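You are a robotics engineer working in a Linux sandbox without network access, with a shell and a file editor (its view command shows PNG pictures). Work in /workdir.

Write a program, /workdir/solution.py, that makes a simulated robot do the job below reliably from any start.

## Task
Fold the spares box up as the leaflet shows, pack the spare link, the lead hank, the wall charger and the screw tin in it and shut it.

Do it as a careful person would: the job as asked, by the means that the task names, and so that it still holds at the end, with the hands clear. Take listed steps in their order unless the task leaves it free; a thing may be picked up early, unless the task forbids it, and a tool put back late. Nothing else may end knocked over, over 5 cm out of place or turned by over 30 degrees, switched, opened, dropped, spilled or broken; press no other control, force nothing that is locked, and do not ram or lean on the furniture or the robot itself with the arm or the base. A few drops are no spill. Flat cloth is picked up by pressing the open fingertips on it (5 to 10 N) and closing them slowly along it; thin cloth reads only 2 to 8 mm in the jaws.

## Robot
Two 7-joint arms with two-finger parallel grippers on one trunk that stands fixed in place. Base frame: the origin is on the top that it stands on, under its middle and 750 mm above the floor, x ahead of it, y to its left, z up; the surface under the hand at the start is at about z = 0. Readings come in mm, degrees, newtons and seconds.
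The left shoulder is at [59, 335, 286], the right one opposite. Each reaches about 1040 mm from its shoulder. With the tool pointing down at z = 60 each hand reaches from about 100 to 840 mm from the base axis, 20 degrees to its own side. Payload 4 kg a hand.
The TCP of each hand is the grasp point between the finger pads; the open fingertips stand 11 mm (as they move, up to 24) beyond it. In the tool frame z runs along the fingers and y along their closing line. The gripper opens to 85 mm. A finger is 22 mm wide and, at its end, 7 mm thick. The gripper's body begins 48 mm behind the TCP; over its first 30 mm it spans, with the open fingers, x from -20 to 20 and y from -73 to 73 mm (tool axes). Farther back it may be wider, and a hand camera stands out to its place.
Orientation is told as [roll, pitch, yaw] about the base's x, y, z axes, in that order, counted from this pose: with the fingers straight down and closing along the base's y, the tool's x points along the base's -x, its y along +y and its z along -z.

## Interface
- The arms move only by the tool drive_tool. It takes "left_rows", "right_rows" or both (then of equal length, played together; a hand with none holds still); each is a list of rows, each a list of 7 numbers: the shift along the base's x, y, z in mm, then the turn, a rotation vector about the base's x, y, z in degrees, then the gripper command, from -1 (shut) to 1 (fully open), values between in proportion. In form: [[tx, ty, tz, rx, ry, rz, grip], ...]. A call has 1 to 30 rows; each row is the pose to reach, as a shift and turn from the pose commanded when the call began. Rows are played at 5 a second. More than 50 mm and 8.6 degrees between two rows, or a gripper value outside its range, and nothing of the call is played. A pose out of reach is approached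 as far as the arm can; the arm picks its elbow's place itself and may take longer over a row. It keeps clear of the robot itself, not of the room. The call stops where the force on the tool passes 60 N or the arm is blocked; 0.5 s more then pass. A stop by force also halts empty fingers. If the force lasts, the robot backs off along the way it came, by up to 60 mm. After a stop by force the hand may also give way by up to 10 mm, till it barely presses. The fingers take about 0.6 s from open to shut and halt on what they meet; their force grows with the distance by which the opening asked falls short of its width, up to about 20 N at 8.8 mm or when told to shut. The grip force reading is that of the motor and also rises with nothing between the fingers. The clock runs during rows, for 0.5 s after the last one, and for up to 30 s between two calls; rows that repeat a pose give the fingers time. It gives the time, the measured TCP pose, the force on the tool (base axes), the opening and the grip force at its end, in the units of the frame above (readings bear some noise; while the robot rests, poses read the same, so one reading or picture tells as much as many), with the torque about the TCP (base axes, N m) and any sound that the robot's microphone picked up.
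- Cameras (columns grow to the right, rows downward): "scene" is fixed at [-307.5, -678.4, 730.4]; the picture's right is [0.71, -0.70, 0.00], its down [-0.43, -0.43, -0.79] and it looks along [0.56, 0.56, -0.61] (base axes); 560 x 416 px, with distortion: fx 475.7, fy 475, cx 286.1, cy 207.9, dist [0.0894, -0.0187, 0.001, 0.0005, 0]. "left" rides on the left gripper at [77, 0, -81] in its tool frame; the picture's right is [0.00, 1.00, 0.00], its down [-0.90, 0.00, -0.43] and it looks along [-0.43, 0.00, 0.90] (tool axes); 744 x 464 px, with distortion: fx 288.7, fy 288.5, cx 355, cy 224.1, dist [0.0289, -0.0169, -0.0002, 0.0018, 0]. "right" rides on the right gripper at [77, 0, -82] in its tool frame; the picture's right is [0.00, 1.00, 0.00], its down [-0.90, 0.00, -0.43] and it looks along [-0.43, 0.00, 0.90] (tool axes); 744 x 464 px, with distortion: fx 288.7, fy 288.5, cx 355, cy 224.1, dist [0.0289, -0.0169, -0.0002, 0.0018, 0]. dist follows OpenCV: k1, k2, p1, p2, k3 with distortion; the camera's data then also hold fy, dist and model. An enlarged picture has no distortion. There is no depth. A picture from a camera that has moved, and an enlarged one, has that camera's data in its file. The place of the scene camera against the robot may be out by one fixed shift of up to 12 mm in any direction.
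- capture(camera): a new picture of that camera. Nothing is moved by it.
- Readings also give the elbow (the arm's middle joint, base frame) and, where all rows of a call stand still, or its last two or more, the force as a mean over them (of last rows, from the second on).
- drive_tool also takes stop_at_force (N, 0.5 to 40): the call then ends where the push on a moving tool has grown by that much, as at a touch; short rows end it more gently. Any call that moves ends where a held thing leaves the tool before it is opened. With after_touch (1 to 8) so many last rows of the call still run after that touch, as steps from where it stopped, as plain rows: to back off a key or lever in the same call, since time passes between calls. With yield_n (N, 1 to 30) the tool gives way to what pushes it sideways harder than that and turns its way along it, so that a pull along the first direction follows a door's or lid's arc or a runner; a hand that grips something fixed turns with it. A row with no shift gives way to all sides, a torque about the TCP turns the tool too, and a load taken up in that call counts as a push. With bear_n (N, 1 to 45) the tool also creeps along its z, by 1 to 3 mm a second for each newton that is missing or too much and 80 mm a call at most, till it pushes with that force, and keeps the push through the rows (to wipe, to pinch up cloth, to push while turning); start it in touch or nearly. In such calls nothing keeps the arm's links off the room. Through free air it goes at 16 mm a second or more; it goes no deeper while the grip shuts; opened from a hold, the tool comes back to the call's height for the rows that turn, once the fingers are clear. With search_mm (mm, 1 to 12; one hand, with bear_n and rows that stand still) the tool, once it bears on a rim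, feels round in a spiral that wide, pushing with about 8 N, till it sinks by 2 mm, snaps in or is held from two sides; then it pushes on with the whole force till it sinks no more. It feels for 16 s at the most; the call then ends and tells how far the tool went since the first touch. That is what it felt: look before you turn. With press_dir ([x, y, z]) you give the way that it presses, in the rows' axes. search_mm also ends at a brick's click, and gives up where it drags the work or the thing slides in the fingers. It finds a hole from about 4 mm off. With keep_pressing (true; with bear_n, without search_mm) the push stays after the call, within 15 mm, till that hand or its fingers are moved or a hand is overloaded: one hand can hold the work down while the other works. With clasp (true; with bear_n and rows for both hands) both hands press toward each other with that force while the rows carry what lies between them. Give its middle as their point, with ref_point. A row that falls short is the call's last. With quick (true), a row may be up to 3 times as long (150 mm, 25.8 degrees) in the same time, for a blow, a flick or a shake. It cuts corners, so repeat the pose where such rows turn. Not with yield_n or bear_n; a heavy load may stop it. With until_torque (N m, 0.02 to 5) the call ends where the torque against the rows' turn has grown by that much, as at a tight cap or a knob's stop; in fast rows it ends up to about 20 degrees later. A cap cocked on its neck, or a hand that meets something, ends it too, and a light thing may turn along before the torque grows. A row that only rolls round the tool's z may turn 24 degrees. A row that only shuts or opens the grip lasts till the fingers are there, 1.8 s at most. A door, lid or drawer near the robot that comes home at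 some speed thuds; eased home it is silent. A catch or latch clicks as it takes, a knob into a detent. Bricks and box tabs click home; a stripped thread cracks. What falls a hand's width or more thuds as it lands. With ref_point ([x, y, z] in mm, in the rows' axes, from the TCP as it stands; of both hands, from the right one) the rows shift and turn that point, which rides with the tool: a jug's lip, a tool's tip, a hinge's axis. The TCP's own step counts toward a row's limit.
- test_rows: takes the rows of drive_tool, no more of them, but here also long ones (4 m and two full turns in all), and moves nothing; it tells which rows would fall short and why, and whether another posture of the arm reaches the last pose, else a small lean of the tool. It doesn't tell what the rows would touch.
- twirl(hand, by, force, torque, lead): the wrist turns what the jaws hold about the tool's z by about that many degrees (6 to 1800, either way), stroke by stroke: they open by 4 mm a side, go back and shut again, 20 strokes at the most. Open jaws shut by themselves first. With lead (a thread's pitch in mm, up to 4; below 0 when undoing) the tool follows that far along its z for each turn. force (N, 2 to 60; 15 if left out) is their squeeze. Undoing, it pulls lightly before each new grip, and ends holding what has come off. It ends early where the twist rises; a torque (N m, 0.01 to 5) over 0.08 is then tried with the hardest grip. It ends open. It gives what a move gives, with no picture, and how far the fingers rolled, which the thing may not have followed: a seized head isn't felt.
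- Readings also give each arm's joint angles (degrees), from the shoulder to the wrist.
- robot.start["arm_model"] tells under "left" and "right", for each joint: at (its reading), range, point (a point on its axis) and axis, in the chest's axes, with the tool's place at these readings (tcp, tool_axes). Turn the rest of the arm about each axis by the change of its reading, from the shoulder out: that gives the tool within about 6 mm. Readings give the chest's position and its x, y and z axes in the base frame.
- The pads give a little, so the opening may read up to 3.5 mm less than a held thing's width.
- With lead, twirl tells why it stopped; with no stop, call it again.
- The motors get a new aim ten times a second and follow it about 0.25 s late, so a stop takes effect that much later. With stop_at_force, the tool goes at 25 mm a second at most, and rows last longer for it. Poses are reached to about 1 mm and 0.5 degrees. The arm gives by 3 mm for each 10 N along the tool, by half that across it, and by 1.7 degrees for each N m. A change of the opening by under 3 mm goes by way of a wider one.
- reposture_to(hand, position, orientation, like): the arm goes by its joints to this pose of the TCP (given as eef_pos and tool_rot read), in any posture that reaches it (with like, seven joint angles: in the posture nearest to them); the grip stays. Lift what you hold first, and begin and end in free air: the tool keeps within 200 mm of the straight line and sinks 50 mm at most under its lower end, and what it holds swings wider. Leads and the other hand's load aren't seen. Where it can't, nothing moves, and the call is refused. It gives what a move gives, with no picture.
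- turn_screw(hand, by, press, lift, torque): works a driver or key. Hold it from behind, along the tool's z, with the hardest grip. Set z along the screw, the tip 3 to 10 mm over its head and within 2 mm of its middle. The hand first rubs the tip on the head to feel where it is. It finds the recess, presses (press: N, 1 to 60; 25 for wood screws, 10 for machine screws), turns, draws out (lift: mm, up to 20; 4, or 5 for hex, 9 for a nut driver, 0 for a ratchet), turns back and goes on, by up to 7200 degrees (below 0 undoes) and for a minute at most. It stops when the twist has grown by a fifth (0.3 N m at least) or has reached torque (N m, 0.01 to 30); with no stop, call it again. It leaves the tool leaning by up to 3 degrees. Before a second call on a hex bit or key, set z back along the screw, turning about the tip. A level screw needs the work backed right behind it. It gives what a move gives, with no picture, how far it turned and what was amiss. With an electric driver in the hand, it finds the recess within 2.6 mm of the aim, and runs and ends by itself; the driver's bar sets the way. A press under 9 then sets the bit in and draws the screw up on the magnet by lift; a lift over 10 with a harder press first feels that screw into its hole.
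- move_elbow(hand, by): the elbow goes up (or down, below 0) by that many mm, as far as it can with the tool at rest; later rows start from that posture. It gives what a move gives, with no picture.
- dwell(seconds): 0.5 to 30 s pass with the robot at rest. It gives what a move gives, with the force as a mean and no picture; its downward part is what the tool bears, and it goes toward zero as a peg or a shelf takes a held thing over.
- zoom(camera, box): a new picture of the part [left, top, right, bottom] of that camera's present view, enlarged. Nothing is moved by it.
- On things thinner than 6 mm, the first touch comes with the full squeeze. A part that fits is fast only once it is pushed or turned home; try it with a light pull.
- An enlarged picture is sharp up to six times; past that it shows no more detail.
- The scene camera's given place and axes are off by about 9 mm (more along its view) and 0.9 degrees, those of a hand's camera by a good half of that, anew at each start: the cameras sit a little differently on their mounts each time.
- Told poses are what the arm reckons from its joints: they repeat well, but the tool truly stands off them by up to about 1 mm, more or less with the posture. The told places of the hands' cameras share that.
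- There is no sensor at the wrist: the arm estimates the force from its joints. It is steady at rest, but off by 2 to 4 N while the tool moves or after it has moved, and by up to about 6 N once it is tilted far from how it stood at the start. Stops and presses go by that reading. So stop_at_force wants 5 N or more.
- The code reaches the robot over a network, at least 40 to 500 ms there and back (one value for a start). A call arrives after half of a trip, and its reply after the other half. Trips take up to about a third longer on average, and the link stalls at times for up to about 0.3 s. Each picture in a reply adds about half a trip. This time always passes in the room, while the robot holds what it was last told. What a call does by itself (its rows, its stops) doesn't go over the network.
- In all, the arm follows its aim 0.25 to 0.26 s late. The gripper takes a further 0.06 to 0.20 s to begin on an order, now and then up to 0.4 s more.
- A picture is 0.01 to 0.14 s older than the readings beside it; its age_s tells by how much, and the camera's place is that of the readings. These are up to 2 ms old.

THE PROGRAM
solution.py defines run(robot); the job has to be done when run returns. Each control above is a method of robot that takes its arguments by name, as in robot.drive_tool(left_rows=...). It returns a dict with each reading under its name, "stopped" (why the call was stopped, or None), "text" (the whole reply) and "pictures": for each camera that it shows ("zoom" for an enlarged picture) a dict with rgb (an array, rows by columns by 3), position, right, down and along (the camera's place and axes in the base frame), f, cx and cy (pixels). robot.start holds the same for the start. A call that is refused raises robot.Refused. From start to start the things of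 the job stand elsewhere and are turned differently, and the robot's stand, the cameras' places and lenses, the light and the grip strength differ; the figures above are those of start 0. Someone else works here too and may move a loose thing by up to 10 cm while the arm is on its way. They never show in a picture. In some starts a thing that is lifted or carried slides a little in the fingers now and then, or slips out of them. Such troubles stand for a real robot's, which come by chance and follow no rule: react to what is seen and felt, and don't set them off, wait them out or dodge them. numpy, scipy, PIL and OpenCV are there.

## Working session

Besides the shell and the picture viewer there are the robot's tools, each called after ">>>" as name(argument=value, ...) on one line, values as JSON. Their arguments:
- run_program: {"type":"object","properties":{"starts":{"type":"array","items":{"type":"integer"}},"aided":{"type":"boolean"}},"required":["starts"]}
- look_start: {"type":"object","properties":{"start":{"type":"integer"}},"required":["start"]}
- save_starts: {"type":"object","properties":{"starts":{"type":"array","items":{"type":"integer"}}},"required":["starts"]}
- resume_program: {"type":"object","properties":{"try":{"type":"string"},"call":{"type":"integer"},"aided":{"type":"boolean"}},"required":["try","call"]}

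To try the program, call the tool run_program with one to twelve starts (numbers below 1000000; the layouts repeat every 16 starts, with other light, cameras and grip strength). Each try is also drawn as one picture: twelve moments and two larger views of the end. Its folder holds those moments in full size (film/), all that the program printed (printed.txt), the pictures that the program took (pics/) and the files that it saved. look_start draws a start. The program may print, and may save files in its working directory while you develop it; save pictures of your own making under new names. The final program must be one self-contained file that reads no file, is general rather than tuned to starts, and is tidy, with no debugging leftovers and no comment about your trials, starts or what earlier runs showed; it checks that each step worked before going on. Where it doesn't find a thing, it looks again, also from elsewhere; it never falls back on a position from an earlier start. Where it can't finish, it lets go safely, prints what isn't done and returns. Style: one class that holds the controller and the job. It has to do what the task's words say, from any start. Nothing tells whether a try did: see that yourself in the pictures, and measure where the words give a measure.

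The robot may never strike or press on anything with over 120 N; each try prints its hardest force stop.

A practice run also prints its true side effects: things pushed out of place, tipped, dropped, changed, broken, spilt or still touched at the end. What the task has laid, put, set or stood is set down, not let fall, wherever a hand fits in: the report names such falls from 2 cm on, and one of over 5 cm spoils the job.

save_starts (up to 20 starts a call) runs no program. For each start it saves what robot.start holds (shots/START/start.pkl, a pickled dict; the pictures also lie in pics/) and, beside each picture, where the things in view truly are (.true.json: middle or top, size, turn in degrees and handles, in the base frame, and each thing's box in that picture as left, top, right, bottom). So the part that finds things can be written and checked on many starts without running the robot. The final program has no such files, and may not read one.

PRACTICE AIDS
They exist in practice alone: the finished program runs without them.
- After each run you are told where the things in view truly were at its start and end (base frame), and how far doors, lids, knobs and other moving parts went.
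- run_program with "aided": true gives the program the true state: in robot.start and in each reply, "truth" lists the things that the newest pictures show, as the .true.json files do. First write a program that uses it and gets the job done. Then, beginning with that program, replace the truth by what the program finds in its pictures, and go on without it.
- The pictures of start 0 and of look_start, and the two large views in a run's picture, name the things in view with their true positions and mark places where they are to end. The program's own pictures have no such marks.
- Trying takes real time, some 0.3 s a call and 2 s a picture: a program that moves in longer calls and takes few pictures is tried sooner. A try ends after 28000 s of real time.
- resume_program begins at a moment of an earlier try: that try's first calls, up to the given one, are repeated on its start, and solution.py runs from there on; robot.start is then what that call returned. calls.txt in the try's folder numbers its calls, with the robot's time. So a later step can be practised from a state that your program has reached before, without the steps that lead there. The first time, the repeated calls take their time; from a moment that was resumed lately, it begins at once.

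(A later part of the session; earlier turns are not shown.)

```bash
cd /workdir; cat src/d_ops.py
```

```text
    # ------------------------------------------------------------------ the strokes of each fold

    @staticmethod
    def across(crease, out, camera):
        """A maker of poses whose outer pad (or inner one) is x outside a crease and z above the table."""
        out = np.array(out, float)
        yaw = np.degrees(np.arctan2(out[1], out[0])) + 90 * camera

        def at(x, z, opening=60, lean=4.8, pad=1):
            return tip_pose([*(crease + x * out), z], yaw, lean * out, opening, pad * out)
        return at

    @staticmethod
    def prise(at, width, bite):
        """Strokes that press a pad on a panel's edge and take it up by friction, half way."""
        return [[at(width + 6, z) for z in (9, 3, -0.8, -0.8)] + [at(width + x, -0.8 + min(x, 0) / 15) for x in np.linspace(3, -bite, 7)],
                [at((width - bite) * cos(a), (width - 3) * sin(a) - 0.8 - bite / 15) for a in (4, 10, 17, 24, 31, 38, 45)]]

    def panel_work(self, creases, out, width, most, bite, spots):
        """Prise a panel up, get under it and bend it far over, so that it springs back to upright."""
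        ways = []
        for (rank, crease), camera in itertools.product(enumerate(creases), (1, -1)):
            at = self.across(crease, out, camera)
            r = width - 7

            def over(a, push=0):
                return at(r * cos(a) + 1.5 * sin(a), 1.5 + r * sin(a) - 1.5 * cos(a) - push, 46)

            ways.append((rank, [
                *self.prise(at, width, bite),
                [at(0.8 * width, 0.45 * width), at(width + 4, 8), at(width + 5, 3, 46), at(width + 5, 2, 46)],
                [at(width * cos(a) - 2, max(2, width * sin(a) - 11), 46) for a in range(20, 81, 10)] + [at(1.5, r - 2, 46)],
                [*map(over, np.linspace(100, most, 6)), over(most, 7), over(most, 7)],
                [*map(over, np.linspace(most - 15, 90, 5)), at(12, r, 46), at(14, r + 22, 46)]]))
        return Work(ways, spots, [])

    def side_work(self, side, attempt=0):
        return self.panel_work([(u, side * SIDE) for u in (45, 20, -20, -45)], (0, side), WALL, 160, 14 + 3 * attempt,
                               [(u, -side * 50, CARD) for u in (-20, 0, 20)])

    def wing_work(self, side, attempt):
        return self.panel_work([(u, side * WING) for u in (176, 160)], (0, side), WING_WIDTH, 170, 15 + 3 * attempt,
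                               [(u, -side * 50, CARD) for u in (165, 185)])

    def flap_work(self, attempt):
        return self.panel_work([(END + WALL + LID, v) for v in (30, -30, 50, -50)], (1, 0), FLAP_WIDTH, 175, 24 + 2 * attempt,
                               [(160, v, CARD) for v in (-50, -25, 0, 25, 50)])

    def ear_work(self, side, end):
        """Sweep an ear round with the shut fingers; a back one right up to the side, to stay square."""
        most = 165 if end > 0 else 120
        ways = []
        for tilt, yaw in itertools.product(((0, 0), (0, -5), (0, -12), (8, -8), (-8, -8), (10, -15), (-10, -15)), (0, 180)):
            def at(a, r=35):
                return tip_pose([end * (EAR + r * cos(a)), side * (102 - r * sin(a)), 24], yaw, (tilt[0], side * tilt[1]))
            ways.append((0.5 * np.hypot(*tilt), [[at(-48, 44), *map(at, range(-30, most + 1, 15))],
                                                 [*map(at, range(most, 34, -20))]]))
        return Work(ways, [(u, -side * v, CARD) for u in (0, 35, -35) for v in (45, 62)], [])

    def front_work(self, strokes):
        ways = [(0, strokes(self.across((-END, v), (-1, 0), camera))) for v in (32, -32, 10, -10) for camera in (1, -1)]
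        return Work(ways, [(u, v, CARD) for u in (0, 18) for v in (-30, 30, -55, 55)], [])

    def curl_work(self, attempt):
        """Break the two creases of the wall top, so that the inner wall can be rolled later."""
        def strokes(at):
            return [self.prise(at, FRONT_WIDTH, 6)[0],
                    [at(*p) for p in ((73, 3), (72, 8), (70, 14), (67, 20), (63, 25), (58, 29), (52, 33))],
                    [at(*p) for p in ((62, 27), (74, 18), (84, 10), (86, 3))],
                    [at(*p) for p in ((76, 3), (68, 7), (60, 13), (52, 18), (46, 22), (40, 26))],
                    [at(*p) for p in ((36, 28), (32, 29), (28, 28), (24, 27), (21, 24), (18, 21), (16, 18))],
                    [at(*p) for p in ((18, 21), (28, 28), (42, 26), (56, 22))]]
        return self.front_work(strokes)

    def roll_work(self, attempt):
        """Raise the front wall, roll the inner wall over the ears, squeeze it in and press the tabs home."""
        def strokes(at):
            def middle(z, opening):
                return at(-3.3, z, opening, 0, 0)
            return [[at(54, 20), at(54, 5), at(54, -0.8), *self.prise(at, 41, 11)[0][3:]],
                    self.prise(at, 41, 11)[1],
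                    [at(x, z, 60, lean) for x, z, lean in ((20, 28, 7), (15, 31, 10), (11, 33, 13), (8, 35, 16), (4, 37, 19),
                                                           (1, 39, 22), (-2, 40, 23), (-5, 41, 24), (-9, 42, 24))],
                    [at(-9, 42, opening, 24) for opening in (55, 50, 46, 42, 38, 34, 34)],
                    [at(*p, -1) for p in ((-39, 53, 34, 18), (-38, 51, 34, 12), (-37, 49, 34, 6), (-36, 47, 34, 0))],
                    [at(*p, 0, -1) for p in ((-35, 46, 38), (-34, 45, 42), (-33, 44, 45), (-32, 42, 45), (-31, 38, 45))],
                    [at(*p, 0, -1) for p in ((-30, 33, 42), (-29, 28, 38), (-27, 23, 34), (-24, 18, 30))],
                    [at(*p, 0, -1) for p in ((-22, 14, 26), (-19, 11, 22), (-14, 10, 16), (-14, 10, 16))],
                    [middle(11, opening) for opening in (8, 0, 0, 0)],
                    [middle(11, 16), middle(11, 16), middle(11, 24), middle(52, 24), middle(52, 0), middle(52, 0)],
                    [middle(z, 0) for z in (46, 42, 39, 36, 33, 33, 40, 52)]]
        return self.front_work(strokes)

    @staticmethod
    def lid_sweep(wall, lid):
        """Balls along the far edge of the lid and its flap, for pairs of back wall and lid angles."""
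        wall, both = np.asarray(wall, float), np.add(wall, lid)
        root = np.column_stack([END + WALL * cos(wall), WALL * sin(wall)])
        edge = root + LID * np.column_stack([cos(both), sin(both)])
        tip = edge + 22 * np.column_stack([cos(both + 85), sin(both + 85)])
        return np.array([(u, v, z, 10) for u, z in np.vstack([edge, tip]) for v in np.linspace(-84, 84, 9)])

    def raise_work(self, attempt):
        """Take the lid up by its far edge until the back wall stands, and let it sink back."""
        length = WALL + LID + 1.5
        ways = []
        for v, camera in itertools.product((55, -55), (1, -1)):
            at = self.across((END, v), (1, 0), camera)

            def arc(a):
                bite = np.interp(a, (18, 45), (10, 0))
                return at((length - bite) * cos(a) + 1.5 * sin(a), 1 + length * sin(a) - np.interp(a, (20, 50), (0, 12)))

            ways.append((0, [[at(length + x, z) for x, z in ((11, 12), (11, 1), (5, 1), (0, 1), (-5, 1), (-10, 1))],
                         [*map(arc, (1.5, 3, 5, 8, 11, 15, 20, 25, 30))],
                         [*map(arc, range(36, 91, 6)), arc(93)],
                         [*map(arc, range(84, 35, -8)), at(length * cos(36) + 8, length * sin(36))]]))
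        return Work(ways, [(u, v, CARD) for u in (-20, -35) for v in (-50, 50)], self.lid_sweep(range(60, 96, 5), 0))

    def shut_work(self, attempt):
        """Swing the lid up and over, draw it back so that the flap goes in, and press it home."""
        ways = []
        length = WALL + LID
        rest = self.angles['back wall']
        for v, camera in itertools.product((40, -40), (1, -1)):
            at = self.across((END, v), (1, 0), camera)

            def behind(a):
                return at(length * cos(a) + 1.5, length * sin(a) - 12, 42, 0)

            def on_top(e, back=0, r=LID - 14, push=0):
                return at(back - r * cos(e) + 1.5 * sin(e), WALL + 1.5 + r * sin(e) + 1.5 * cos(e) - push, 42, 0)

            ways.append((0, [[at(length * cos(rest) + 16, length * sin(rest) - 12, 42, 0), *map(behind, np.linspace(rest, 90, 8))],
                         [*map(on_top, range(84, 35, -6))],
                         [on_top(e, back, r) for e, back, r in ((32, 3, 102), (28, 6, 95), (24, 10, 88), (20, 14, 84))],
                         [on_top(e, 14, 84) for e in (17, 14, 11, 8, 5)],
                         [on_top(e, back, 84) for e, back in ((3, 10), (2, 5), (1, 0))],
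                         [on_top(0, -2, 84, 3), on_top(0, -5, 84, 5)],
                         [on_top(0, -2, 84, 0), on_top(0, -2, 84, -20)]]))
        return Work(ways, [(-END - 2, v, RIM) for v in (-80, 80)], self.lid_sweep([90] * 9, range(0, 81, 10)))
```

```bash
cd /workdir; cat src/e_things.py src/g_job.py src/z_dev.py; cat mk2.sh lg.sh; cat src/t4.py
```

```text
    # ------------------------------------------------------------------ carrying the things

    def plan_carry(self, name, goals):
        """The best (hand, poses, width) to take a thing to one of the goals (x, y, angle, z), or None."""
        length, width, height = THINGS[name][0]
        start = self.things[name]
        others = [thing_balls(other, pose) for other, pose in self.things.items() if other != name]
        near, tall = [*others, self.box_balls(0)], self.box_balls(CARRY_Z - 2)
        if length == width:
            grips = [(0, a, width) for a in range(0, 360, 30)]
        else:
            grips = [(u, a, width) for a in (0, 180) for u in ((0, 14, -14) if length > 80 else (0,))]
        leans = [(0, 0), (10, 0), (-10, 0), (0, 7), (0, -7), (20, 0), (-20, 0), (12, 12), (12, -12), (-12, 12), (-12, -12)]
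        options = []
        for hand, (u, a, span), lean in itertools.product(HANDS, grips, leans):
            grip = tip_pose([u, 0, 3 + 0.4 * abs(lean[1]) + 0.1 * abs(lean[0])], a, spin(lean, a), span)
            take = placed(hand, grip, start)
            room = self.route_room(hand, [changed(take, opening=span + 16, z=z) for z in (take[2], 140)], near)
            cost = 0.3 * abs(lean[0]) + 0.7 * abs(lean[1]) + 0.3 * abs(u) + 0.01 * np.linalg.norm(self.home(hand)[:2] - take[:2])
            if room > -4:
                options.append((min(room, 12) - cost, cost, room, hand, grip, take, span, a))
        best, top = None, -np.inf
        for bound, cost, room, hand, grip, take, span, a in sorted(options, key=lambda option: -option[0]):
            for goal, flip in itertools.product(goals, (0, 180)):
                if bound <= top:
                    return best
                end = np.array([*goal[:2], goal[2] + flip - (a if length == width else 0)])
                put = placed(hand, grip, end) + [0, 0, goal[3] - 1, 0, 0, 0, 0]
                up, over = (changed(pose, z=take[2] + CARRY_Z) for pose in (take, put))
                beside = to_base([from_base(put, self.box)[0], np.sign(from_base(take, self.box)[1]) * 165], self.box)
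                ways = [[up, over]] + [[up, changed(pose, x=beside[0], y=beside[1]), over] for pose in (over, up)]
                for way in ways:
                    path = in_steps(up, way, 25)
                    for pose in path:       # the lean turns with the hand, so that the thing stays level
                        pose[4:6] = spin(take[4:6], pose[3] - take[3])
                    load = np.vstack([thing_balls(name, (*pose[:2], start[2] + pose[3] - take[3]), CARRY_Z) for pose in path])
                    least = min(room, self.route_room(hand, [*path, put], [tall]), gaps(load, tall),
                                self.route_room(hand, [changed(put, opening=span + 10)], others) + 6,
                                (np.hypot(load[:, 0], load[:, 1]) - load[:, 3]).min() - 38)
                    score = min(least, 12) - cost - 0.01 * abs(put[3] - take[3]) - 0.5 * (len(way) - 2)
                    if least > -4 and score > top:
                        best, top = (hand, np.array([take, *path, put]), span), score
        return best

    def carry(self, name, goals):
        """Take a thing from where it lies now and set it down at one of the goals."""
        for _ in range(4):
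            plan = self.plan_carry(name, goals)
            if plan is None:
                raise Trouble(f'no hand can carry the {name}')
            hand, path, span = plan
            self.go_home(OTHER[hand])
            self.travel(hand, changed(path[0], z=120, opening=span + 16))
            before = self.things[name]
            self.see_thing(name, hand)
            if np.linalg.norm(self.things[name][:2] - before[:2]) < 2 and abs(wrap(self.things[name][2] - before[2], 180)) < 4:
                break
        else:
            raise Trouble(f'the {name} does not stay where it was seen')
        take = changed(path[0], opening=span + 16)
        self.go(hand, [changed(take, z=take[2] + 26)])
        if self.go(hand, [take], stop_at_force=15):
            raise Trouble(f'a finger has met something beside the {name}')
        path[:, 6] = 0
        self.go(hand, [path[0]] * 4)
        if abs(self.state[hand + '_gripper_width'] - span + 1) > 5:
            self.go(hand, [take] * 3)
            raise Trouble(f'the hand has missed the {name}')
        self.load = hand
        self.go(hand, path[1:-1], 25, carrying=True)
        if abs(self.state[hand + '_gripper_width'] - span + 1) > 6:
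            raise Slipped(f'the {name} has slipped')
        self.go(hand, [changed(path[-1], z=path[-1, 2] + 24)], carrying=True)
        self.set_down(hand, path[-1, 2])
        self.things[name] = np.array([*path[-1, :2], self.things[name][2] + path[-1, 3] - path[0, 3]])
        self.go_home(hand)

    def set_down(self, hand, z):
        """Lower what the hand holds until it stands, then let go of it."""
        self.go(hand, [changed(self.aim[hand], z=z)], carrying=True, stop_at_force=10)
        self.load = None
        self.go(hand, [changed(self.aim[hand], opening=min(self.state[hand + '_gripper_width'] + 11, 85))] * 3)

    def clear_table(self, boxes, balls=None):
        """Lay aside what is in the way of the box at these poses, or of the fingers. True if there was any."""
        footprint = self.footprint()
        card = np.vstack([to_base(footprint, box) for box in boxes])
        zone = np.column_stack([card, np.full((len(card), 2), (10, 0))])
        for name, pose in self.things.items():
            body = thing_balls(name, pose)
            if name in self.packed or (gaps(body, zone) > 3 and (balls is None or gaps(body, balls) > 0)):
                continue
            taken = np.vstack([zone, self.box_balls(0), *[thing_balls(*item) for item in self.things.items() if item[0] != name]])
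            spots = []
            for x, y in itertools.product(range(150, int(min(self.edge_x, self.wall_x)) - 70, 25), range(-300, 301, 15)):
                body = thing_balls(name, (x, y, 0))
                if gaps(body, taken) > 35 and abs(y - boxes[-1][1]) > 200 and self.box_room(body[:, :2], np.zeros(3)) > 60:
                    spots.append((x, y, 0, 0))
            spots.sort(key=lambda spot: np.linalg.norm(pose[:2] - spot[:2]))
            self.carry(name, spots[:12])
            return True
        return False

    # ------------------------------------------------------------------ the job

    def back_off(self):
        """After trouble: put down what is held, free the fingers and take both hands away."""
        if self.load and self.state[self.load + '_gripper_width'] > 1:
            try:
                self.set_down(self.load, 10)
            except Slipped:
                pass
        self.load = None
        for hand in sorted(HANDS, key=lambda hand: -self.aim[hand][6]):
            if self.aim[hand][2] < 100:
                self.go(hand, [changed(self.aim[hand], z=self.aim[hand][2] + 8)])
        for hand in sorted(HANDS, key=lambda hand: -self.aim[hand][6]):
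            self.go_home(hand)

    def until(self, what, done, act, tries=4):
        """Look, and act until the look shows that the step is done."""
        for attempt in range(tries + 1):
            if done():
                return
            if attempt == tries:
                raise Trouble(f'could not {what}')
            try:
                act(attempt)
            except Trouble as trouble:
                print(f'While trying to {what}: {trouble}.')
                self.back_off()

    def stage(self, x, facing=0):
        """The box pose to start from when a place for some work is sought."""
        y = 28.0
        if self.leaflet is not None and self.leaflet[0] > 0:
            near = np.abs(self.leaflet[1]) - LEAFLET[1] / 2
            y = -np.sign(self.leaflet[1]) * max(y, 180 - near)
        return np.array([min(x, self.wall_x - 268), y, facing], float)

    def fold(self, name, least, work, wanted):
        def act(attempt):
            try:
                self.perform(work(attempt), wanted)
            finally:
                self.unsure.add(name)

        def done():
            self.see_box()
            return self.angles[name] >= least

        self.until(f'fold the {name}', done, act)

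    def fold_tray(self):
        facing = 0 if abs(wrap(self.box[2])) < 90 else 180
        wanted = self.stage(222, facing)
        sides = {'left': 1, 'right': -1}
        order = sorted(sides, key=lambda name: not self.cast(self.choices(self.side_work(sides[name])), self.box, 2))
        for name in order:
            self.fold(f'{name} side', 62, lambda attempt: self.side_work(sides[name], attempt), wanted)
        for name in order[::-1]:
            self.fold(f'{name} back ear', 80, lambda _: self.ear_work(sides[name], 1), wanted)
            self.fold(f'{name} front ear', 60, lambda _: self.ear_work(sides[name], -1), wanted)
        self.fold('wall top', 40, self.curl_work, wanted)
        self.fold('front wall', 85, self.roll_work, wanted)

    def fold_lid(self):
        wanted = self.stage(160)
        for name, side in (('left', 1), ('right', -1)):
            self.fold(f'{name} lid wing', 78, lambda attempt: self.wing_work(side, attempt), wanted)
        self.fold('lid flap', 72, self.flap_work, wanted)
        self.fold('back wall', 25, self.raise_work, wanted)

    def pack(self):
        for name, (_, place) in THINGS.items():
            def done():
                self.see_box()
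                self.see_things()
                return self.is_packed(name)

            def act(_):
                self.carry(name, [(*to_base(place[:2], self.box), self.box[2] + place[2], CARD)])

            self.until(f'pack the {name}', done, act, 6)
            self.packed.append(name)

    def is_packed(self, name):
        u, v = from_base(self.things[name], self.box)
        place = THINGS[name][1]
        return np.hypot(u - place[0], v - place[1]) < 12

    def shut(self):
        self.fold('lid', 85, self.shut_work, self.stage(240))

    def do(self):
        self.survey()
        self.fold_tray()
        self.fold_lid()
        self.pack()
        self.shut()


import builtins, time
def print(*a):
    with open('log.txt','a') as f: builtins.print(*a,file=f)
np.set_printoptions(suppress=True,precision=1,linewidth=200)
SHORT={'left side':'SL','right side':'SR','left front ear':'eLF','right front ear':'eRF','left back ear':'eLB','right back ear':'eRB','front wall':'h1','wall top':'h2','inner wall':'h3','back wall':'BW','lid':'lid','lid flap':'flap','left lid wing':'WL','right lid wing':'WR'}
class Dev(BoxJob):
    verbose=True
    def __init__(s,robot):
        s.calls=0; super().__init__(Counter(robot,s)); s.truth={}; s.last={}; s.note(s.state); s.infold=False
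    def resume(s,yaws,openings=(0,0)):
        for h,y,w in zip(HANDS,yaws,openings): s.aim[h][3]=y; s.aim[h]=s.measured(h); s.aim[h][6]=w
    def note(s,r):
        s.now=set()
        for t in r.get('truth') or []: n=t['name'].replace('spares box ',''); s.truth[n]=t; s.now.add(n)
    def true_box(s):
        L={'spares box':(0,0),'back wall':(66.6,0),'front wall':(-66.6,0),'left side':(0,96.45),'right side':(0,-96.45)}
        for n,q,par in (('lid',(104.5,0),['back wall']),('lid flap',(227.5,0),['back wall','lid'])):
            if all(k in s.truth and abs(s.truth[k]['now'])<2 for k in par): L[n]=q
        ks=[k for k in L if k in s.now]
        if len(ks)<2: return None
        A=np.array([L[k] for k in ks],float); P=np.array([s.truth[k].get('pivot',s.truth[k]['centre'])[:2] for k in ks])
        a=np.degrees(np.angle((((P-P.mean(0))@[1,1j])*np.conj((A-A.mean(0))@[1,1j])).sum()))
        return np.array([*(P.mean(0)-spin(A.mean(0),a)),a])
    def go(s,hand,poses,step=35.,carrying=False,**o):
        n=len(s.heard)
        try: return super().go(hand,poses,step,carrying,**o)
        finally:
            r=s.state; s.note(r)
            a={SHORT[k]:s.truth[k]['now'] for k in s.now if k in SHORT}
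            ch=' '.join('%s=%.0f'%(k,v) for k,v in sorted(a.items()) if abs(v-s.last.get(k,0))>1.9 and not s.last.__setitem__(k,v))
            b=s.true_box()
            if b is not None and not np.allclose(s.last.get('box',0),b,atol=1.5): s.last['box']=b; ch+=' box'+str(b)
            m=s.measured(hand); B=s.box if s.box is not None else np.zeros(3)
            g=lambda v:'('+','.join('%.0f'%x for x in v)+')'
            F=np.array(r[hand+'_wrist_force']); e=m[:3]-s.aim[hand][:3]
            if s.verbose and (m[2]<240 or ch or r['stopped']): print('%4.0f %s p%s e%s F%s w%.0f g%.0f'%(r['time'],hand[0],g([*from_base(m,B),m[2]]),g([*spin(e[:2],-B[2]),e[2]]),g([*spin(F[:2],-B[2]),F[2]]),r[hand+'_gripper_width'],r[hand+'_grip_force']),(r['stopped'] or '')[:70],s.heard[n:],'>>',ch)
    def set_up(s,work,wanted):
        t=time.process_time(); c=super().set_up(work,wanted)
        print('  cast',c[0],'start',c[1][0][0],'hold',c[2],'box',s.box,'cpu %.1f'%(time.process_time()-t)); return c
    def move_box(s,goal):
        print('  move box',s.box,'->',goal); return super().move_box(goal)
    def snap(s,p=(0,0,20),r=160):
        cam=s.robot.capture(camera='scene')['pictures']['scene']; d=to_base(p,s.box)-cam['position']
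        u,v=[cam['f']*(d@cam[k])/(d@cam['along'])+cam[c] for k,c in (('right','cx'),('down','cy'))]
        s.robot.zoom(camera='scene',box=[int(max(u-r*.7,0)),int(max(v-r*.6,0)),int(u+r*.7),int(v+r*.4)])
    def until(s,what,*a):
        print('==',what,'call',s.calls); return super().until(what,*a)
    def plan_carry(s,name,goals):
        t=time.process_time(); p=super().plan_carry(name,goals)
        print('  carry',name,s.things[name],p and (p[0],p[1][0],p[1][-1]),'cpu %.1f'%(time.process_time()-t)); return p
class Counter:
    def __init__(s,robot,owner): s.r=robot; s.o=owner; s.start=robot.start; s.Refused=robot.Refused
    def __getattr__(s,n):
        f=getattr(s.r,n)
        def g(*a,**k): s.o.calls+=1; return f(*a,**k)
        return g
class Aided(Dev):
    def look_down(s):
        if s.box is None: return
        h='left'; s.travel(h,np.array([s.box[0]+(50 if abs(s.box[2])<90 else 20),s.box[1],330,0,0,0,0.])); s.note(s.robot.capture(camera=h)); s.take(); s.go_home(h)
    def take(s):
        b=s.true_box()
        if b is not None: s.box=b
        for k in CREASES:
            if k in s.truth: s.angles[k]=s.truth[k]['now']
        for k in THINGS:
            if k in s.now or (k in s.truth and k not in s.things): s.things[k]=np.array([*s.truth[k]['centre'][:2],s.truth[k]['yaw']])
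        t=s.truth.get('box leaflet')
        if t: s.leaflet=np.array([*t['centre'][:2],t['yaw']+90])
    def survey(s):
        s.take(); s.go_home('right'); s.look_down()
        if abs(s.box[2])<90: s.wall_x=490
        else: s.edge_x=337
        print('survey',s.box,s.leaflet,s.things)
    def see_box(s):
        s.note(s.robot.capture(camera='scene')); s.take()
        if s.unsure-s.now or len(s.now&set(CREASES))<5: s.look_down()
        if s.unsure: print('  seen',{SHORT[k]:v for k,v in s.angles.items() if abs(v)>2})
        s.unsure=set()
    def see_things(s):
        if set(THINGS)-s.now: s.look_down()
    def see_thing(s,name,hand):
        s.note(s.robot.capture(camera=hand)); s.take()
#!/bin/bash
cd /workdir/src; cat [a-y]_*.py z_dev.py "$@" > ../solution.py; python3 -m pyflakes ../solution.py 2>/dev/null | head
#!/bin/bash
d=$(ls -d /workdir/runs/* | tail -1); f=$(find $d -name log.txt | head -1); cat $f | cut -c1-${1:-220}; tail -3 $d/printed.txt
def run(robot):
    c=Aided(robot); c.do(); c.snap((0,0,30),160)
```

View /workdir/start0/pics/000_scene.png

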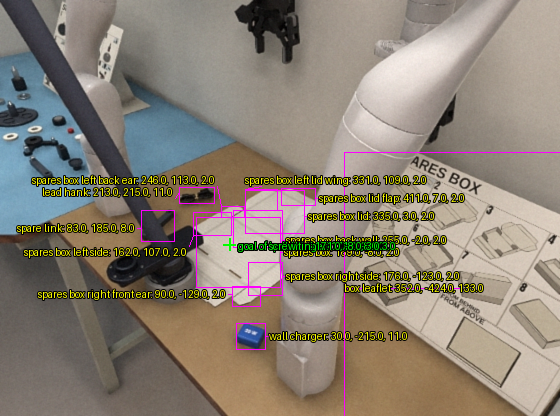

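```bash
cd /workdir; ls runs | tail -15; ls runs/044*; ls pics | tail -30; grep -n "front wall" -A45 runs/044_start9/log.txt | head -70 | cut -c1-200; cat shots/9/pics/000_scene.true.json | head -c 5000
```

```text
030_start9
031_start9
032_start9
033_start9
034_start9
035_start9
036_start9
037_start9
038_start9
039_start9
040_start9
041_start9
042_start9
043_start9
044_start9
calls.txt
film
film.png
log.txt
pics
printed.txt
solution.py
86:== fold the front wall call 120
87-  cast left start [-92.3  32.   41.4 270.   -4.8   0.   60. ] hold [ 18.  -55.   27.1  90.    0.    0.    0. ] box [225.4  28.5  -2.5] cpu 3.1
88- 336 r p(18,-56,37) e(-0,-1,0) F(0,-1,0) w0 g32   >> 
89- 337 r p(18,-55,26) e(0,-0,11) F(-3,-5,30) w0 g30   >> 
90- 346 l p(-92,33,41) e(1,1,-1) F(-1,-0,1) w60 g0   >> 
91- 349 l p(-74,32,21) e(-6,0,1) F(-14,-0,8) w62 g8   >> h2=78
92- 352 l p(-63,34,45) e(-4,2,-2) F(-6,3,-2) w60 g3   >> h1=42 h2=61 box[229.   29.6  -3.7]
93- 354 l p(-40,32,69) e(-2,0,-2) F(-7,2,-5) w60 g3   >> SR=74 eLF=112 eRF=111 h1=95 h2=46
94- 356 l p(-51,32,73) e(0,0,3) F(-1,5,14) w37 g13   >> eLF=101 eRF=100 h1=85 h2=62 h3=8 box[230.6  30.4  -4.5]
95- 359 l p(-48,32,71) e(-0,0,1) F(-0,0,5) w34 g1   >> SL=76 SR=77 eLF=80 eRF=80 h1=62 h2=71 h3=16
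96- 360 l p(-59,32,61) e(-1,-0,1) F(-1,-2,4) w46 g1   >> eLF=72 eRF=72 h1=38 h2=79
97- 362 l p(-66,32,47) e(-9,-0,5) F(-14,-3,18) w33 g9   >> SL=92 SR=92 eLF=92 eRF=92 h1=18 h2=118 h3=13
98- 365 l p(-61,33,36) e(-1,1,1) F(-1,1,7) w16 g2   >> SL=77 SR=80 eLF=98 eRF=98 h1=-0 h2=145 h3=22 box[233.8  30.6  -5.4]
99- 368 l p(-63,31,36) e(0,-1,1) F(2,-1,4) w0 g30   >> SL=75 SR=78 eLF=109 eRF=110 h1=7 h3=25 box[232.   31.   -4.2]
100- 371 l p(-63,32,76) e(0,-0,-0) F(1,0,0) w0 g32   >> SL=73 SR=76 eLF=72 eRF=72 h1=23 h2=94 h3=15
101- 373 l p(-63,32,76) e(0,0,-0) F(0,-1,-1) w0 g32   >> h1=20 h2=85
102-  seen {'h1': 20.1, 'h2': 84.8, 'h3': 14.2, 'SL': 73.1, 'eLF': 71.9, 'eLB': 90.0, 'SR': 75.6, 'eRF': 72.0, 'eRB': 90.4}
103-  cast right start [-92.3  32.   41.4 270.   -4.8   0.   60. ] hold [ 24.6  61.6  25.3 180.   16.   16.    0. ] box [231.7  31.   -4.4] cpu 3.1
104- 411 l p(24,62,34) e(-0,0,-1) F(1,-0,2) w0 g32   >> 
105- 413 l p(24,62,28) e(-0,0,15) F(-5,5,43) w0 g30   >> 
106:While trying to fold the front wall: the right hand has no free way.
107- 414 l p(24,62,28) e(-0,0,7) F(-3,3,24) w0 g29   >> 
108-  seen {'h1': 20.1, 'h2': 84.8, 'h3': 14.1, 'SL': 73.1, 'eLF': 71.9, 'eLB': 90.0, 'SR': 75.6, 'eRF': 72.0, 'eRB': 90.4}
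109-  cast right start [-92.3  32.   41.4 270.   -4.8   0.   60. ] hold [ 24.6  61.6  25.3 180.   16.   16.    0. ] box [231.7  31.   -4.4] cpu 3.4
110- 438 l p(24,63,35) e(-0,1,0) F(0,-0,0) w0 g32   >> 
111- 440 l p(24,62,28) e(-0,1,15) F(-5,5,41) w0 g30   >> 
112:While trying to fold the front wall: the right hand has no free way.
113- 442 l p(24,62,28) e(-0,0,7) F(-2,2,21) w0 g30   >> 
114-  seen {'h1': 20.1, 'h2': 84.8, 'h3': 14.1, 'SL': 73.1, 'eLF': 71.9, 'eLB': 90.0, 'SR': 75.6, 'eRF': 72.0, 'eRB': 90.4}
115-  cast right start [-92.3  32.   41.4 270.   -4.8   0.   60. ] hold [ 24.6  61.6  25.3 180.   16.   16.    0. ] box [231.7  31.   -4.4] cpu 3.4
116- 468 l p(24,62,34) e(-1,1,-1) F(1,0,2) w0 g32   >> 
117- 469 l p(24,62,27) e(-0,1,14) F(-2,3,41) w0 g29   >> 
118- 474 r p(-92,32,40) e(0,-0,-1) F(-1,-1,0) w60 g0   >> 
119- 477 r p(-73,32,20) e(-4,0,1) F(-9,-1,4) w62 g5   >> 
120- 479 r p(-60,32,45) e(-1,0,-1) F(-4,-0,-2) w60 g1   >> eLF=78 eRF=77 h1=56 h2=79 h3=13
121- 483 r p(-41,33,70) e(-3,1,-1) F(-7,-2,-0) w61 g4   >> SL=77 SR=78 eLF=118 eRF=116 h1=94 h2=60
122- 485 r p(-52,33,72) e(-0,1,2) F(-1,0,5) w34 g1   >> SL=79 SR=80 eLF=111 eRF=108 h1=89 h2=68 h3=11
123- 487 r p(-48,32,70) e(0,0,-1) F(-1,-0,1) w34 g0   >> eLF=82 eRF=83 h1=65 h2=77
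124- 489 r p(-60,32,60) e(-2,-0,-0) F(-2,-2,4) w45 g1   >> SL=76 SR=78 eLF=73 eRF=75 h1=44 h2=87
125- 491 r p(-69,32,52) e(-11,0,10) F(-18,-3,26) w34 g12   >> SL=84 SR=86 eLF=82 eRF=80 h1=31 h2=113 h3=2
126- 493 r p(-72,31,36) e(-11,-1,1) F(-15,-3,8) w22 g19   >> SL=78 SR=83 eLF=89 eRF=89 h1=-0 h2=148 h3=-2 box[238.4  29.8  -3.9]
127- 495 r p(-75,31,38) e(-12,-1,3) F(-17,-3,12) w18 g37   >> SL=76 eLF=87 eRF=87 h3=-6
128- 500 r p(-64,33,75) e(-1,1,-1) F(-1,-0,2) w0 g31   >> eLF=72 eRF=72 h1=26 h2=89 h3=2
129- 502 r p(-63,31,76) e(0,-1,-0) F(-1,-2,0) w0 g32   >> 
130- 514 l p(74,267,330) e(0,1,0) F(0,-1,-0) w0 g32   >> SR=77 box[236.9  30.   -3.6]
131-  seen {'h1': 26.2, 'h2': 89.0, 'h3': 2.1, 'SL': 74.1, 'eLF': 71.9, 'eLB': 89.9, 'SR': 76.6, 'eRF': 72.0, 'eRB': 90.3}
{"time_s": 0.0, "things": [{"name": "spares box", "centre": [200.0, -16.0, 2.0], "size": [193.0, 133.0, 3.0], "yaw": -96.0, "tilt": 0, "foot_top_z": [0.0, 3.0], "box": [166, 257, 289, 315]}, {"name": "spare link", "centre": [132.0, 222.0, 8.0], "size": [109.0, 19.0, 16.0], "yaw": 3.0, "tilt": 0, "foot_top_z": [0.0, 17.0], "box": [94, 327, 147, 373]}, {"name": "spares box inside", "top": [201.0, -16.0, 3.0], "size": [166.0, 96.0], "yaw": -96.0}, {"name": "lead hank", "centre": [270.0, 171.0, 11.0], "size": [92.0, 33.0, 22.0], "yaw": -3.0, "tilt": 0, "foot_top_z": [0.0, 22.0], "box": [91, 284, 129, 315]}, {"name": "wall charger", "centre": [55.0, -198.0, 11.0], "size": [44.0, 34.0, 22.0], "yaw": -120.0, "tilt": 0, "foot_top_z": [0.0, 22.0], "box": [367, 263, 386, 279]}, {"name": "screw tin", "centre": [130.0, -263.0, 9.0], "size": [35.0, 35.0, 18.0], "yaw": -68.0, "tilt": 0, "foot_top_z": [0.0, 18.0], "box": [352, 245, 370, 261]}, {"name": "box leaflet", "centre": [368.0, -372.0, 133.0], "size": [420.0, 193.0,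 265.0], "yaw": -87.0, "tilt": 0, "foot_top_z": [0.0, 265.0], "box": [219, 101, 391, 249]}, {"name": "spares box right lid wing", "centre": [357.0, -139.0, 2.0], "handles": [[364.0, -148.0, 2.0]], "moves": "turns", "axis": [-0.99, 0.1, 0.0], "pivot": [356.0, -125.0, 2.0], "now": 0.0, "shut_open": [90.0, 0.0], "box": [221, 235, 252, 252]}, {"name": "spares box left lid wing", "centre": [379.0, 72.0, 2.0], "handles": [[387.0, 79.0, 2.0]], "moves": "turns", "axis": [0.99, -0.1, 0.0], "pivot": [375.0, 58.0, 2.0], "now": 0.0, "shut_open": [90.0, 0.0], "box": [123, 257, 159, 277]}, {"name": "spares box left back ear", "centre": [296.0, 90.0, 2.0], "handles": [[311.0, 80.0, 2.0]], "moves": "turns", "axis": [-0.1, -0.99, 0.0], "pivot": [275.0, 93.0, 2.0], "now": 0.0, "shut_open": [90.0, 0.0], "box": [141, 276, 166, 291]}, {"name": "spares box right back ear", "centre": [272.0, -140.0, 2.0], "handles": [[288.0, -137.0, 2.0]], "moves": "turns", "axis": [-0.1, -0.99, 0.0], "pivot": [251.0, -138.0, 2.0], "now": 0.0, "shut_open": [90.0, 0.0], "box": [251, 249, 267, 258]}, {"name": "spares box lid flap", "centre": [441.0, -41.0, 2.0], "handles": [[448.0, -42.0, 2.0]], "moves": "turns", "axis": [-0.1, -0.99, 0.0], "pivot": [426.0, -40.0, 2.0], "now": 0.0, "shut_open": [90.0, 0.0], "box": [137, 233, 216, 255]}, {"name": "spares box lid", "centre": [365.0, -33.0, 2.0], "moves": "turns", "axis": [-0.1, -0.99, 0.0], "pivot": [304.0, -27.0, 2.0], "now": -0.0, "shut_open": [90.0, 0.0], "box": [134, 236, 249, 276]}, {"name": "spares box back wall", "centre": [285.0, -25.0, 2.0], "moves": "turns", "axis": [-0.1, -0.99, 0.0], "pivot": [266.0, -23.0, 2.0], "now": -0.0, "shut_open": [90.0, 0.0], "box": [158, 252, 261, 285]}, {"name": "spares box left side", "centre": [212.0, 99.0, 2.0], "moves":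 "turns", "axis": [0.99, -0.1, 0.0], "pivot": [210.0, 80.0, 2.0], "now": 0.0, "shut_open": [90.0, 0.0], "box": [145, 285, 202, 323]}, {"name": "spares box right side", "centre": [188.0, -131.0, 2.0], "moves": "turns", "axis": [-0.99, 0.1, 0.0], "pivot": [190.0, -112.0, 2.0], "now": 0.0, "shut_open": [90.0, 0.0]}]}
```

```bash
cd /workdir; cat runs/035_start9/log.txt | cut -c1-200 | head -90; sed -n 60,86p runs/044_start9/log.txt | cut -c1-200; ls runs/035_start9/pics runs/044_start9/pics | head -60
```

```text
frame [221.7  30.6   0. ] -0.25 1 7
{'eRB': 71.8, 'SR': 72.9, 'BW': 0.1, 'eRF': 71.5, 'h1': 0.1, 'eLB': 70.5, 'WR': 0.0, 'lid': -0.1, 'SL': 73.0, 'h2': -0.0}
  102 hold | r p(7,-33,26) e(0.3,0.2,13.6) F(-3,-7,36) w0 g30   >> SR=73 eRB=72 eRF=72 eLB=70 SL=73 eLF=70 box[222.0, 31.0, 1.0, -90.0, 0]
  106  | l p(-93,59,110) e(-0.7,-0.5,-0.4) F(-0,2,0) w60 g0   >> 
  109 down | l p(-125,32,21) e(-0.8,-0.3,0.1) F(0,-1,4) w60 g1   >> 
  110 press | l p(-119,32,20) e(-6.8,0.4,-0.3) F(-15,1,3) w62 g8   >> 
  112 curl | l p(-97,34,56) e(-6.4,1.8,1.4) F(-13,5,10) w62 g9   >> h3=40 h2=20 box[224.0, 31.0, 1.0, -91.0, 0]
  114 rel | l p(-124,32,24) e(0.1,-0.1,-0.3) F(0,-0,1) w60 g0   >> h3=17 h2=7
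frame [224.6  31.2   0. ] -0.88 1 5
  116 stand | l p(-81,31,47) e(-2.8,-0.6,-0.3) F(-7,-0,2) w61 g4   >> h3=43 h2=24 h1=18
  117 low32,29 | l p(-76,32,51) e(-5.8,-0.5,0.4) F(-14,0,5) w62 g8   >> h2=28 h1=23
  118 low24,27 | l p(-66,31,49) e(-3.9,-0.6,0.5) F(-10,0,4) w62 g5   >> h3=37 h1=20 h2=72
  119 low18,21 | l p(-59,32,43) e(-3.2,-0.2,0.3) F(-9,0,4) w62 g4   >> h3=29 eLF=90 h1=13 h2=109 SR=76 eRF=90 SL=76
  120 low16,18 | l p(-57,32,39) e(-2.8,-0.4,0.1) F(-8,-1,5) w61 g4   >> eLF=92 h1=9 h2=118 eRF=92
  122 rel | l p(-93,32,21) e(-0.3,-0.0,0.4) F(-0,-0,4) w60 g1   >> h2=60 h3=20 h1=7 eLF=70 eRF=72
frame [224.8  31.4   0. ] -1.22 1 5
  124 press | l p(-75,32,20) e(-6.9,-0.2,-0.6) F(-14,-0,5) w62 g8   >> h2=79
  126 lift | l p(-72,32,30) e(-5.5,0.2,-1.6) F(-12,-0,-1) w62 g6   >> h1=21 h2=71
  127 lift | l p(-68,32,39) e(-3.9,0.4,-1.1) F(-9,2,-1) w62 g4   >> h1=35 h2=66
  128 lift | l p(-62,32,46) e(-2.9,0.5,-1.5) F(-6,1,-2) w61 g3   >> h2=60 h1=49 eLF=72 SR=74 eRF=73 SL=73
  129 push15,31,60,10 | l p(-57,32,54) e(-2.1,0.5,-1.4) F(-6,1,-2) w61 g2   >> h1=61 eLF=77 SR=71 eRF=78 SL=70 box[226.0, 32.0, 1.0, -91.0, 0]
  130 push8,35,60,16 | l p(-52,32,60) e(-1.0,0.4,-1.8) F(-5,2,-4) w61 g2   >> h2=54 h1=74 eLF=86 eRF=85
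  131 push1,39,60,22 | l p(-48,32,66) e(-1.3,-0.4,-1.4) F(-5,2,-4) w61 g2   >> h2=49 h1=84 eLF=97 eRF=97
  132 push-5,41,60,24 | l p(-44,31,69) e(-1.8,-0.5,-1.2) F(-6,1,-2) w61 g3   >> h3=18 h2=46 h1=91 eLF=107 eRF=106
  133 push-9,42,60,24 | l p(-40,31,71) e(-1.7,-0.5,-0.6) F(-6,2,0) w61 g3   >> h1=95 eLF=112 SR=73 eRF=112 SL=72
  134 close | l p(-44,32,72) e(-0.9,-0.3,0.3) F(-3,3,1) w50 g2   >> 
  136 close | l p(-48,32,71) e(-0.6,-0.4,0.3) F(-2,3,2) w43 g2   >> 
  137 close | l p(-52,31,71) e(-0.4,-0.6,0.4) F(-2,3,4) w34 g1   >> h2=48 SR=75 SL=74
  138 tuck(-40, 51, 34, 12) | l p(-47,31,71) e(0.6,-0.5,0.4) F(-2,1,2) w34 g0   >> h3=24
  140 tuck(-40, 46, 34, 0) | l p(-42,31,71) e(1.3,-0.7,1.7) F(-1,0,8) w34 g1   >> h3=32 h2=47 SR=77 eLF=115 eRF=114 SL=76
  141 tuck(-40, 44, 40) | l p(-45,31,69) e(1.3,-0.8,2.3) F(1,0,9) w40 g1   >> h3=34
  142 tuck(-40, 42, 46) | l p(-48,31,66) e(2.0,-1.1,2.7) F(2,-0,10) w47 g2   >> h2=48
  143 tuck(-38, 36, 44) | l p(-48,31,63) e(2.6,-0.9,5.3) F(2,2,17) w45 g4   >> h3=45 h2=44 SR=78 SL=78
  145 tuck(-36, 29, 42) | l p(-46,31,60) e(5.9,-1.1,8.6) F(6,4,26) w45 g8   >> h3=53 h2=41
  146 tuck(-33, 22, 39) | l p(-46,31,58) e(7.1,-0.9,13.4) F(10,6,36) w42 g12   >> h3=64 h2=35 eLF=112 SR=80 eRF=112 SL=80
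  147 tuck(-29, 16, 34) | l p(-48,31,56) e(6.2,-0.9,17.1) F(7,7,48) w38 g14   >> h3=76 h2=29 h1=93 eLF=109 SR=82 eRF=109 SL=82
  148 tuck(-24, 12, 28) | l p(-51,31,54) e(5.8,-1.0,18.7) F(8,7,53) w34 g21   >> h3=95 h2=18 eLF=104 eRF=103
  150 tuck(-19, 10, 22)* | l p(-57,31,34) e(-0.8,-0.5,-1.7) F(1,-0,2) w23 g1  stopped in row 2 (left hand): the held thing left the tool;  >> h2=78 h3=78 h1=88 eLF=89 SR=87 eRF=89 SL=87
  151 tuck(-19, 10, 22) | l p(-58,32,35) e(0.2,-0.1,0.5) F(3,-2,2) w22 g2   >> h2=80
  152 tuck(-14, 10, 16) | l p(-61,32,34) e(-0.1,-0.1,-0.1) F(3,-2,0) w18 g6   >> h2=83 h3=81 box[224.0, 33.0, 2.0, -91.0, 0]
  154 pinch | l p(-63,32,36) e(-0.2,0.1,-0.5) F(-2,0,-2) w9 g38   >> h2=72 h3=108 h1=90
  157 open | l p(-63,32,37) e(0.0,-0.2,0.3) F(-1,-1,0) w16 g0   >> h2=78 h3=101
  158 open | l p(-63,32,35) e(0.0,0.1,-0.2) F(-0,-1,1) w30 g0   >> 
  159 up | l p(-63,32,120) e(-0.1,0.4,-0.4) F(-1,1,-1) w30 g0   >> h3=100 h2=79
  160 up | r p(8,-32,114) e(3.1,1.6,13.8) F(-0,-1,2) w0 g28   >> 
frame [224.8  32.4   0. ] -1.22 1 5
 214 r p(-35,-45,27) e(-0,0,12) F(-0,-5,34) w0 g30   >> 
 217 l p(92,134,48) e(-0,-1,-0) F(0,-0,1) w0 g29   >> 
 221 l p(31,90,48) e(1,-3,0) F(2,-5,-1) w0 g29   >> SL=71 eLB=172
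 223 l p(88,77,48) e(0,0,-0) F(-1,-1,-0) w0 g30   >> eLB=90
  seen {'SL': 71.5, 'eLF': -16.6, 'eLB': 90.1, 'SR': 74.5, 'eRF': 72.0, 'eRB': 90.5}
== fold the left front ear call 89
  cast left start [-88.5 128.5  46.9   0.   10.  -15.    0. ] hold [ 35.  -51.7  26.2   0.    0.  -16.    0. ] box [220.8  27.4  -0.6] cpu 1.5
 237 r p(35,-52,36) e(-0,0,0) F(-1,-0,0) w0 g32   >> 
 238 r p(36,-52,26) e(1,-1,12) F(-1,-10,36) w0 g30   >> 
 242 l p(-89,128,47) e(-0,-1,-0) F(-1,-0,1) w0 g29   >> 
 245 l p(-41,65,46) e(1,-1,-1) F(-2,-1,0) w0 g29   >> SL=75 eLF=141
 246 l p(-85,72,46) e(1,-1,-1) F(1,-1,1) w0 g30   >> SL=73 eLF=76
 255 r p(113,-316,330) e(0,0,-0) F(-1,-0,-1) w0 g32   >> eLF=72
  seen {'SL': 72.6, 'eLF': 71.9, 'eLB': 90.1, 'SR': 74.5, 'eRF': 71.9, 'eRB': 90.5}
== fold the wall top call 98
  cast left start [-124.    32.    30.4  270.    -4.8    0.    60. ] hold [ 18.  -55.   27.1  90.    0.    0.    0. ] box [220.2  27.4  -0.6] cpu 1.7
 269 r p(18,-56,37) e(-0,-1,-0) F(-1,-1,-0) w0 g33   >> 
 270 r p(18,-55,26) e(-0,0,11) F(-3,-4,30) w0 g30   >> 
 281 l p(-123,31,30) e(1,-1,-1) F(-1,1,-0) w61 g0   >> 
 284 l p(-118,32,21) e(-6,0,1) F(-14,1,6) w63 g8   >> 
 287 l p(-96,34,56) e(-6,2,1) F(-13,5,10) w63 g8   >> h2=24 h3=32 box[225.6  28.4  -2.1]
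 288 l p(-124,32,24) e(1,-0,-0) F(-1,-0,1) w61 g0   >> h2=8 h3=12
 290 l p(-79,32,47) e(-1,-0,-0) F(-6,-0,1) w62 g3   >> h1=16 h2=33 h3=32
 293 l p(-58,32,40) e(-4,-0,0) F(-9,-2,6) w62 g4   >> eLF=89 eRF=89 h1=9 h2=118 h3=22
 294 l p(-94,31,43) e(1,-1,-0) F(0,1,-0) w61 g0   >> eLF=72 eRF=72 h1=6 h2=59 h3=14
  seen {'h1': 5.9, 'h2': 59.2, 'h3': 14.2, 'SL': 73.9, 'eLF': 71.9, 'eLB': 90.0, 'SR': 75.9, 'eRF': 72.0, 'eRB': 90.5}
== fold the front wall call 120
runs/035_start9/pics:
110_scene.json
110_scene.png
111_zoom.json
111_zoom.png
116_scene.json
116_scene.png
117_zoom.json
117_zoom.png

runs/044_start9/pics:
000_left.json
000_left.png
000_right.json
000_right.png
000_scene.json
000_scene.png
003_left.json
003_left.png
006_scene.json
006_scene.png
032_scene.json
032_scene.png
033_scene.json
033_scene.png
041_scene.json
041_scene.png
057_scene.json
057_scene.png
058_scene.json
058_scene.png
071_scene.json
071_scene.png
072_scene.json
072_scene.png
088_scene.json
088_scene.png
090_left.json
090_left.png
092_scene.json
092_scene.png
096_left.json
096_left.png
105_scene.json
105_scene.png
114_scene.json
114_scene.png
115_scene.json
115_scene.png
124_scene.json
124_scene.png
125_scene.json
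125_scene.png
146_scene.json
146_scene.png
148_left.json
148_left.png
150_scene.json
150_scene.png
179_scene.json
```

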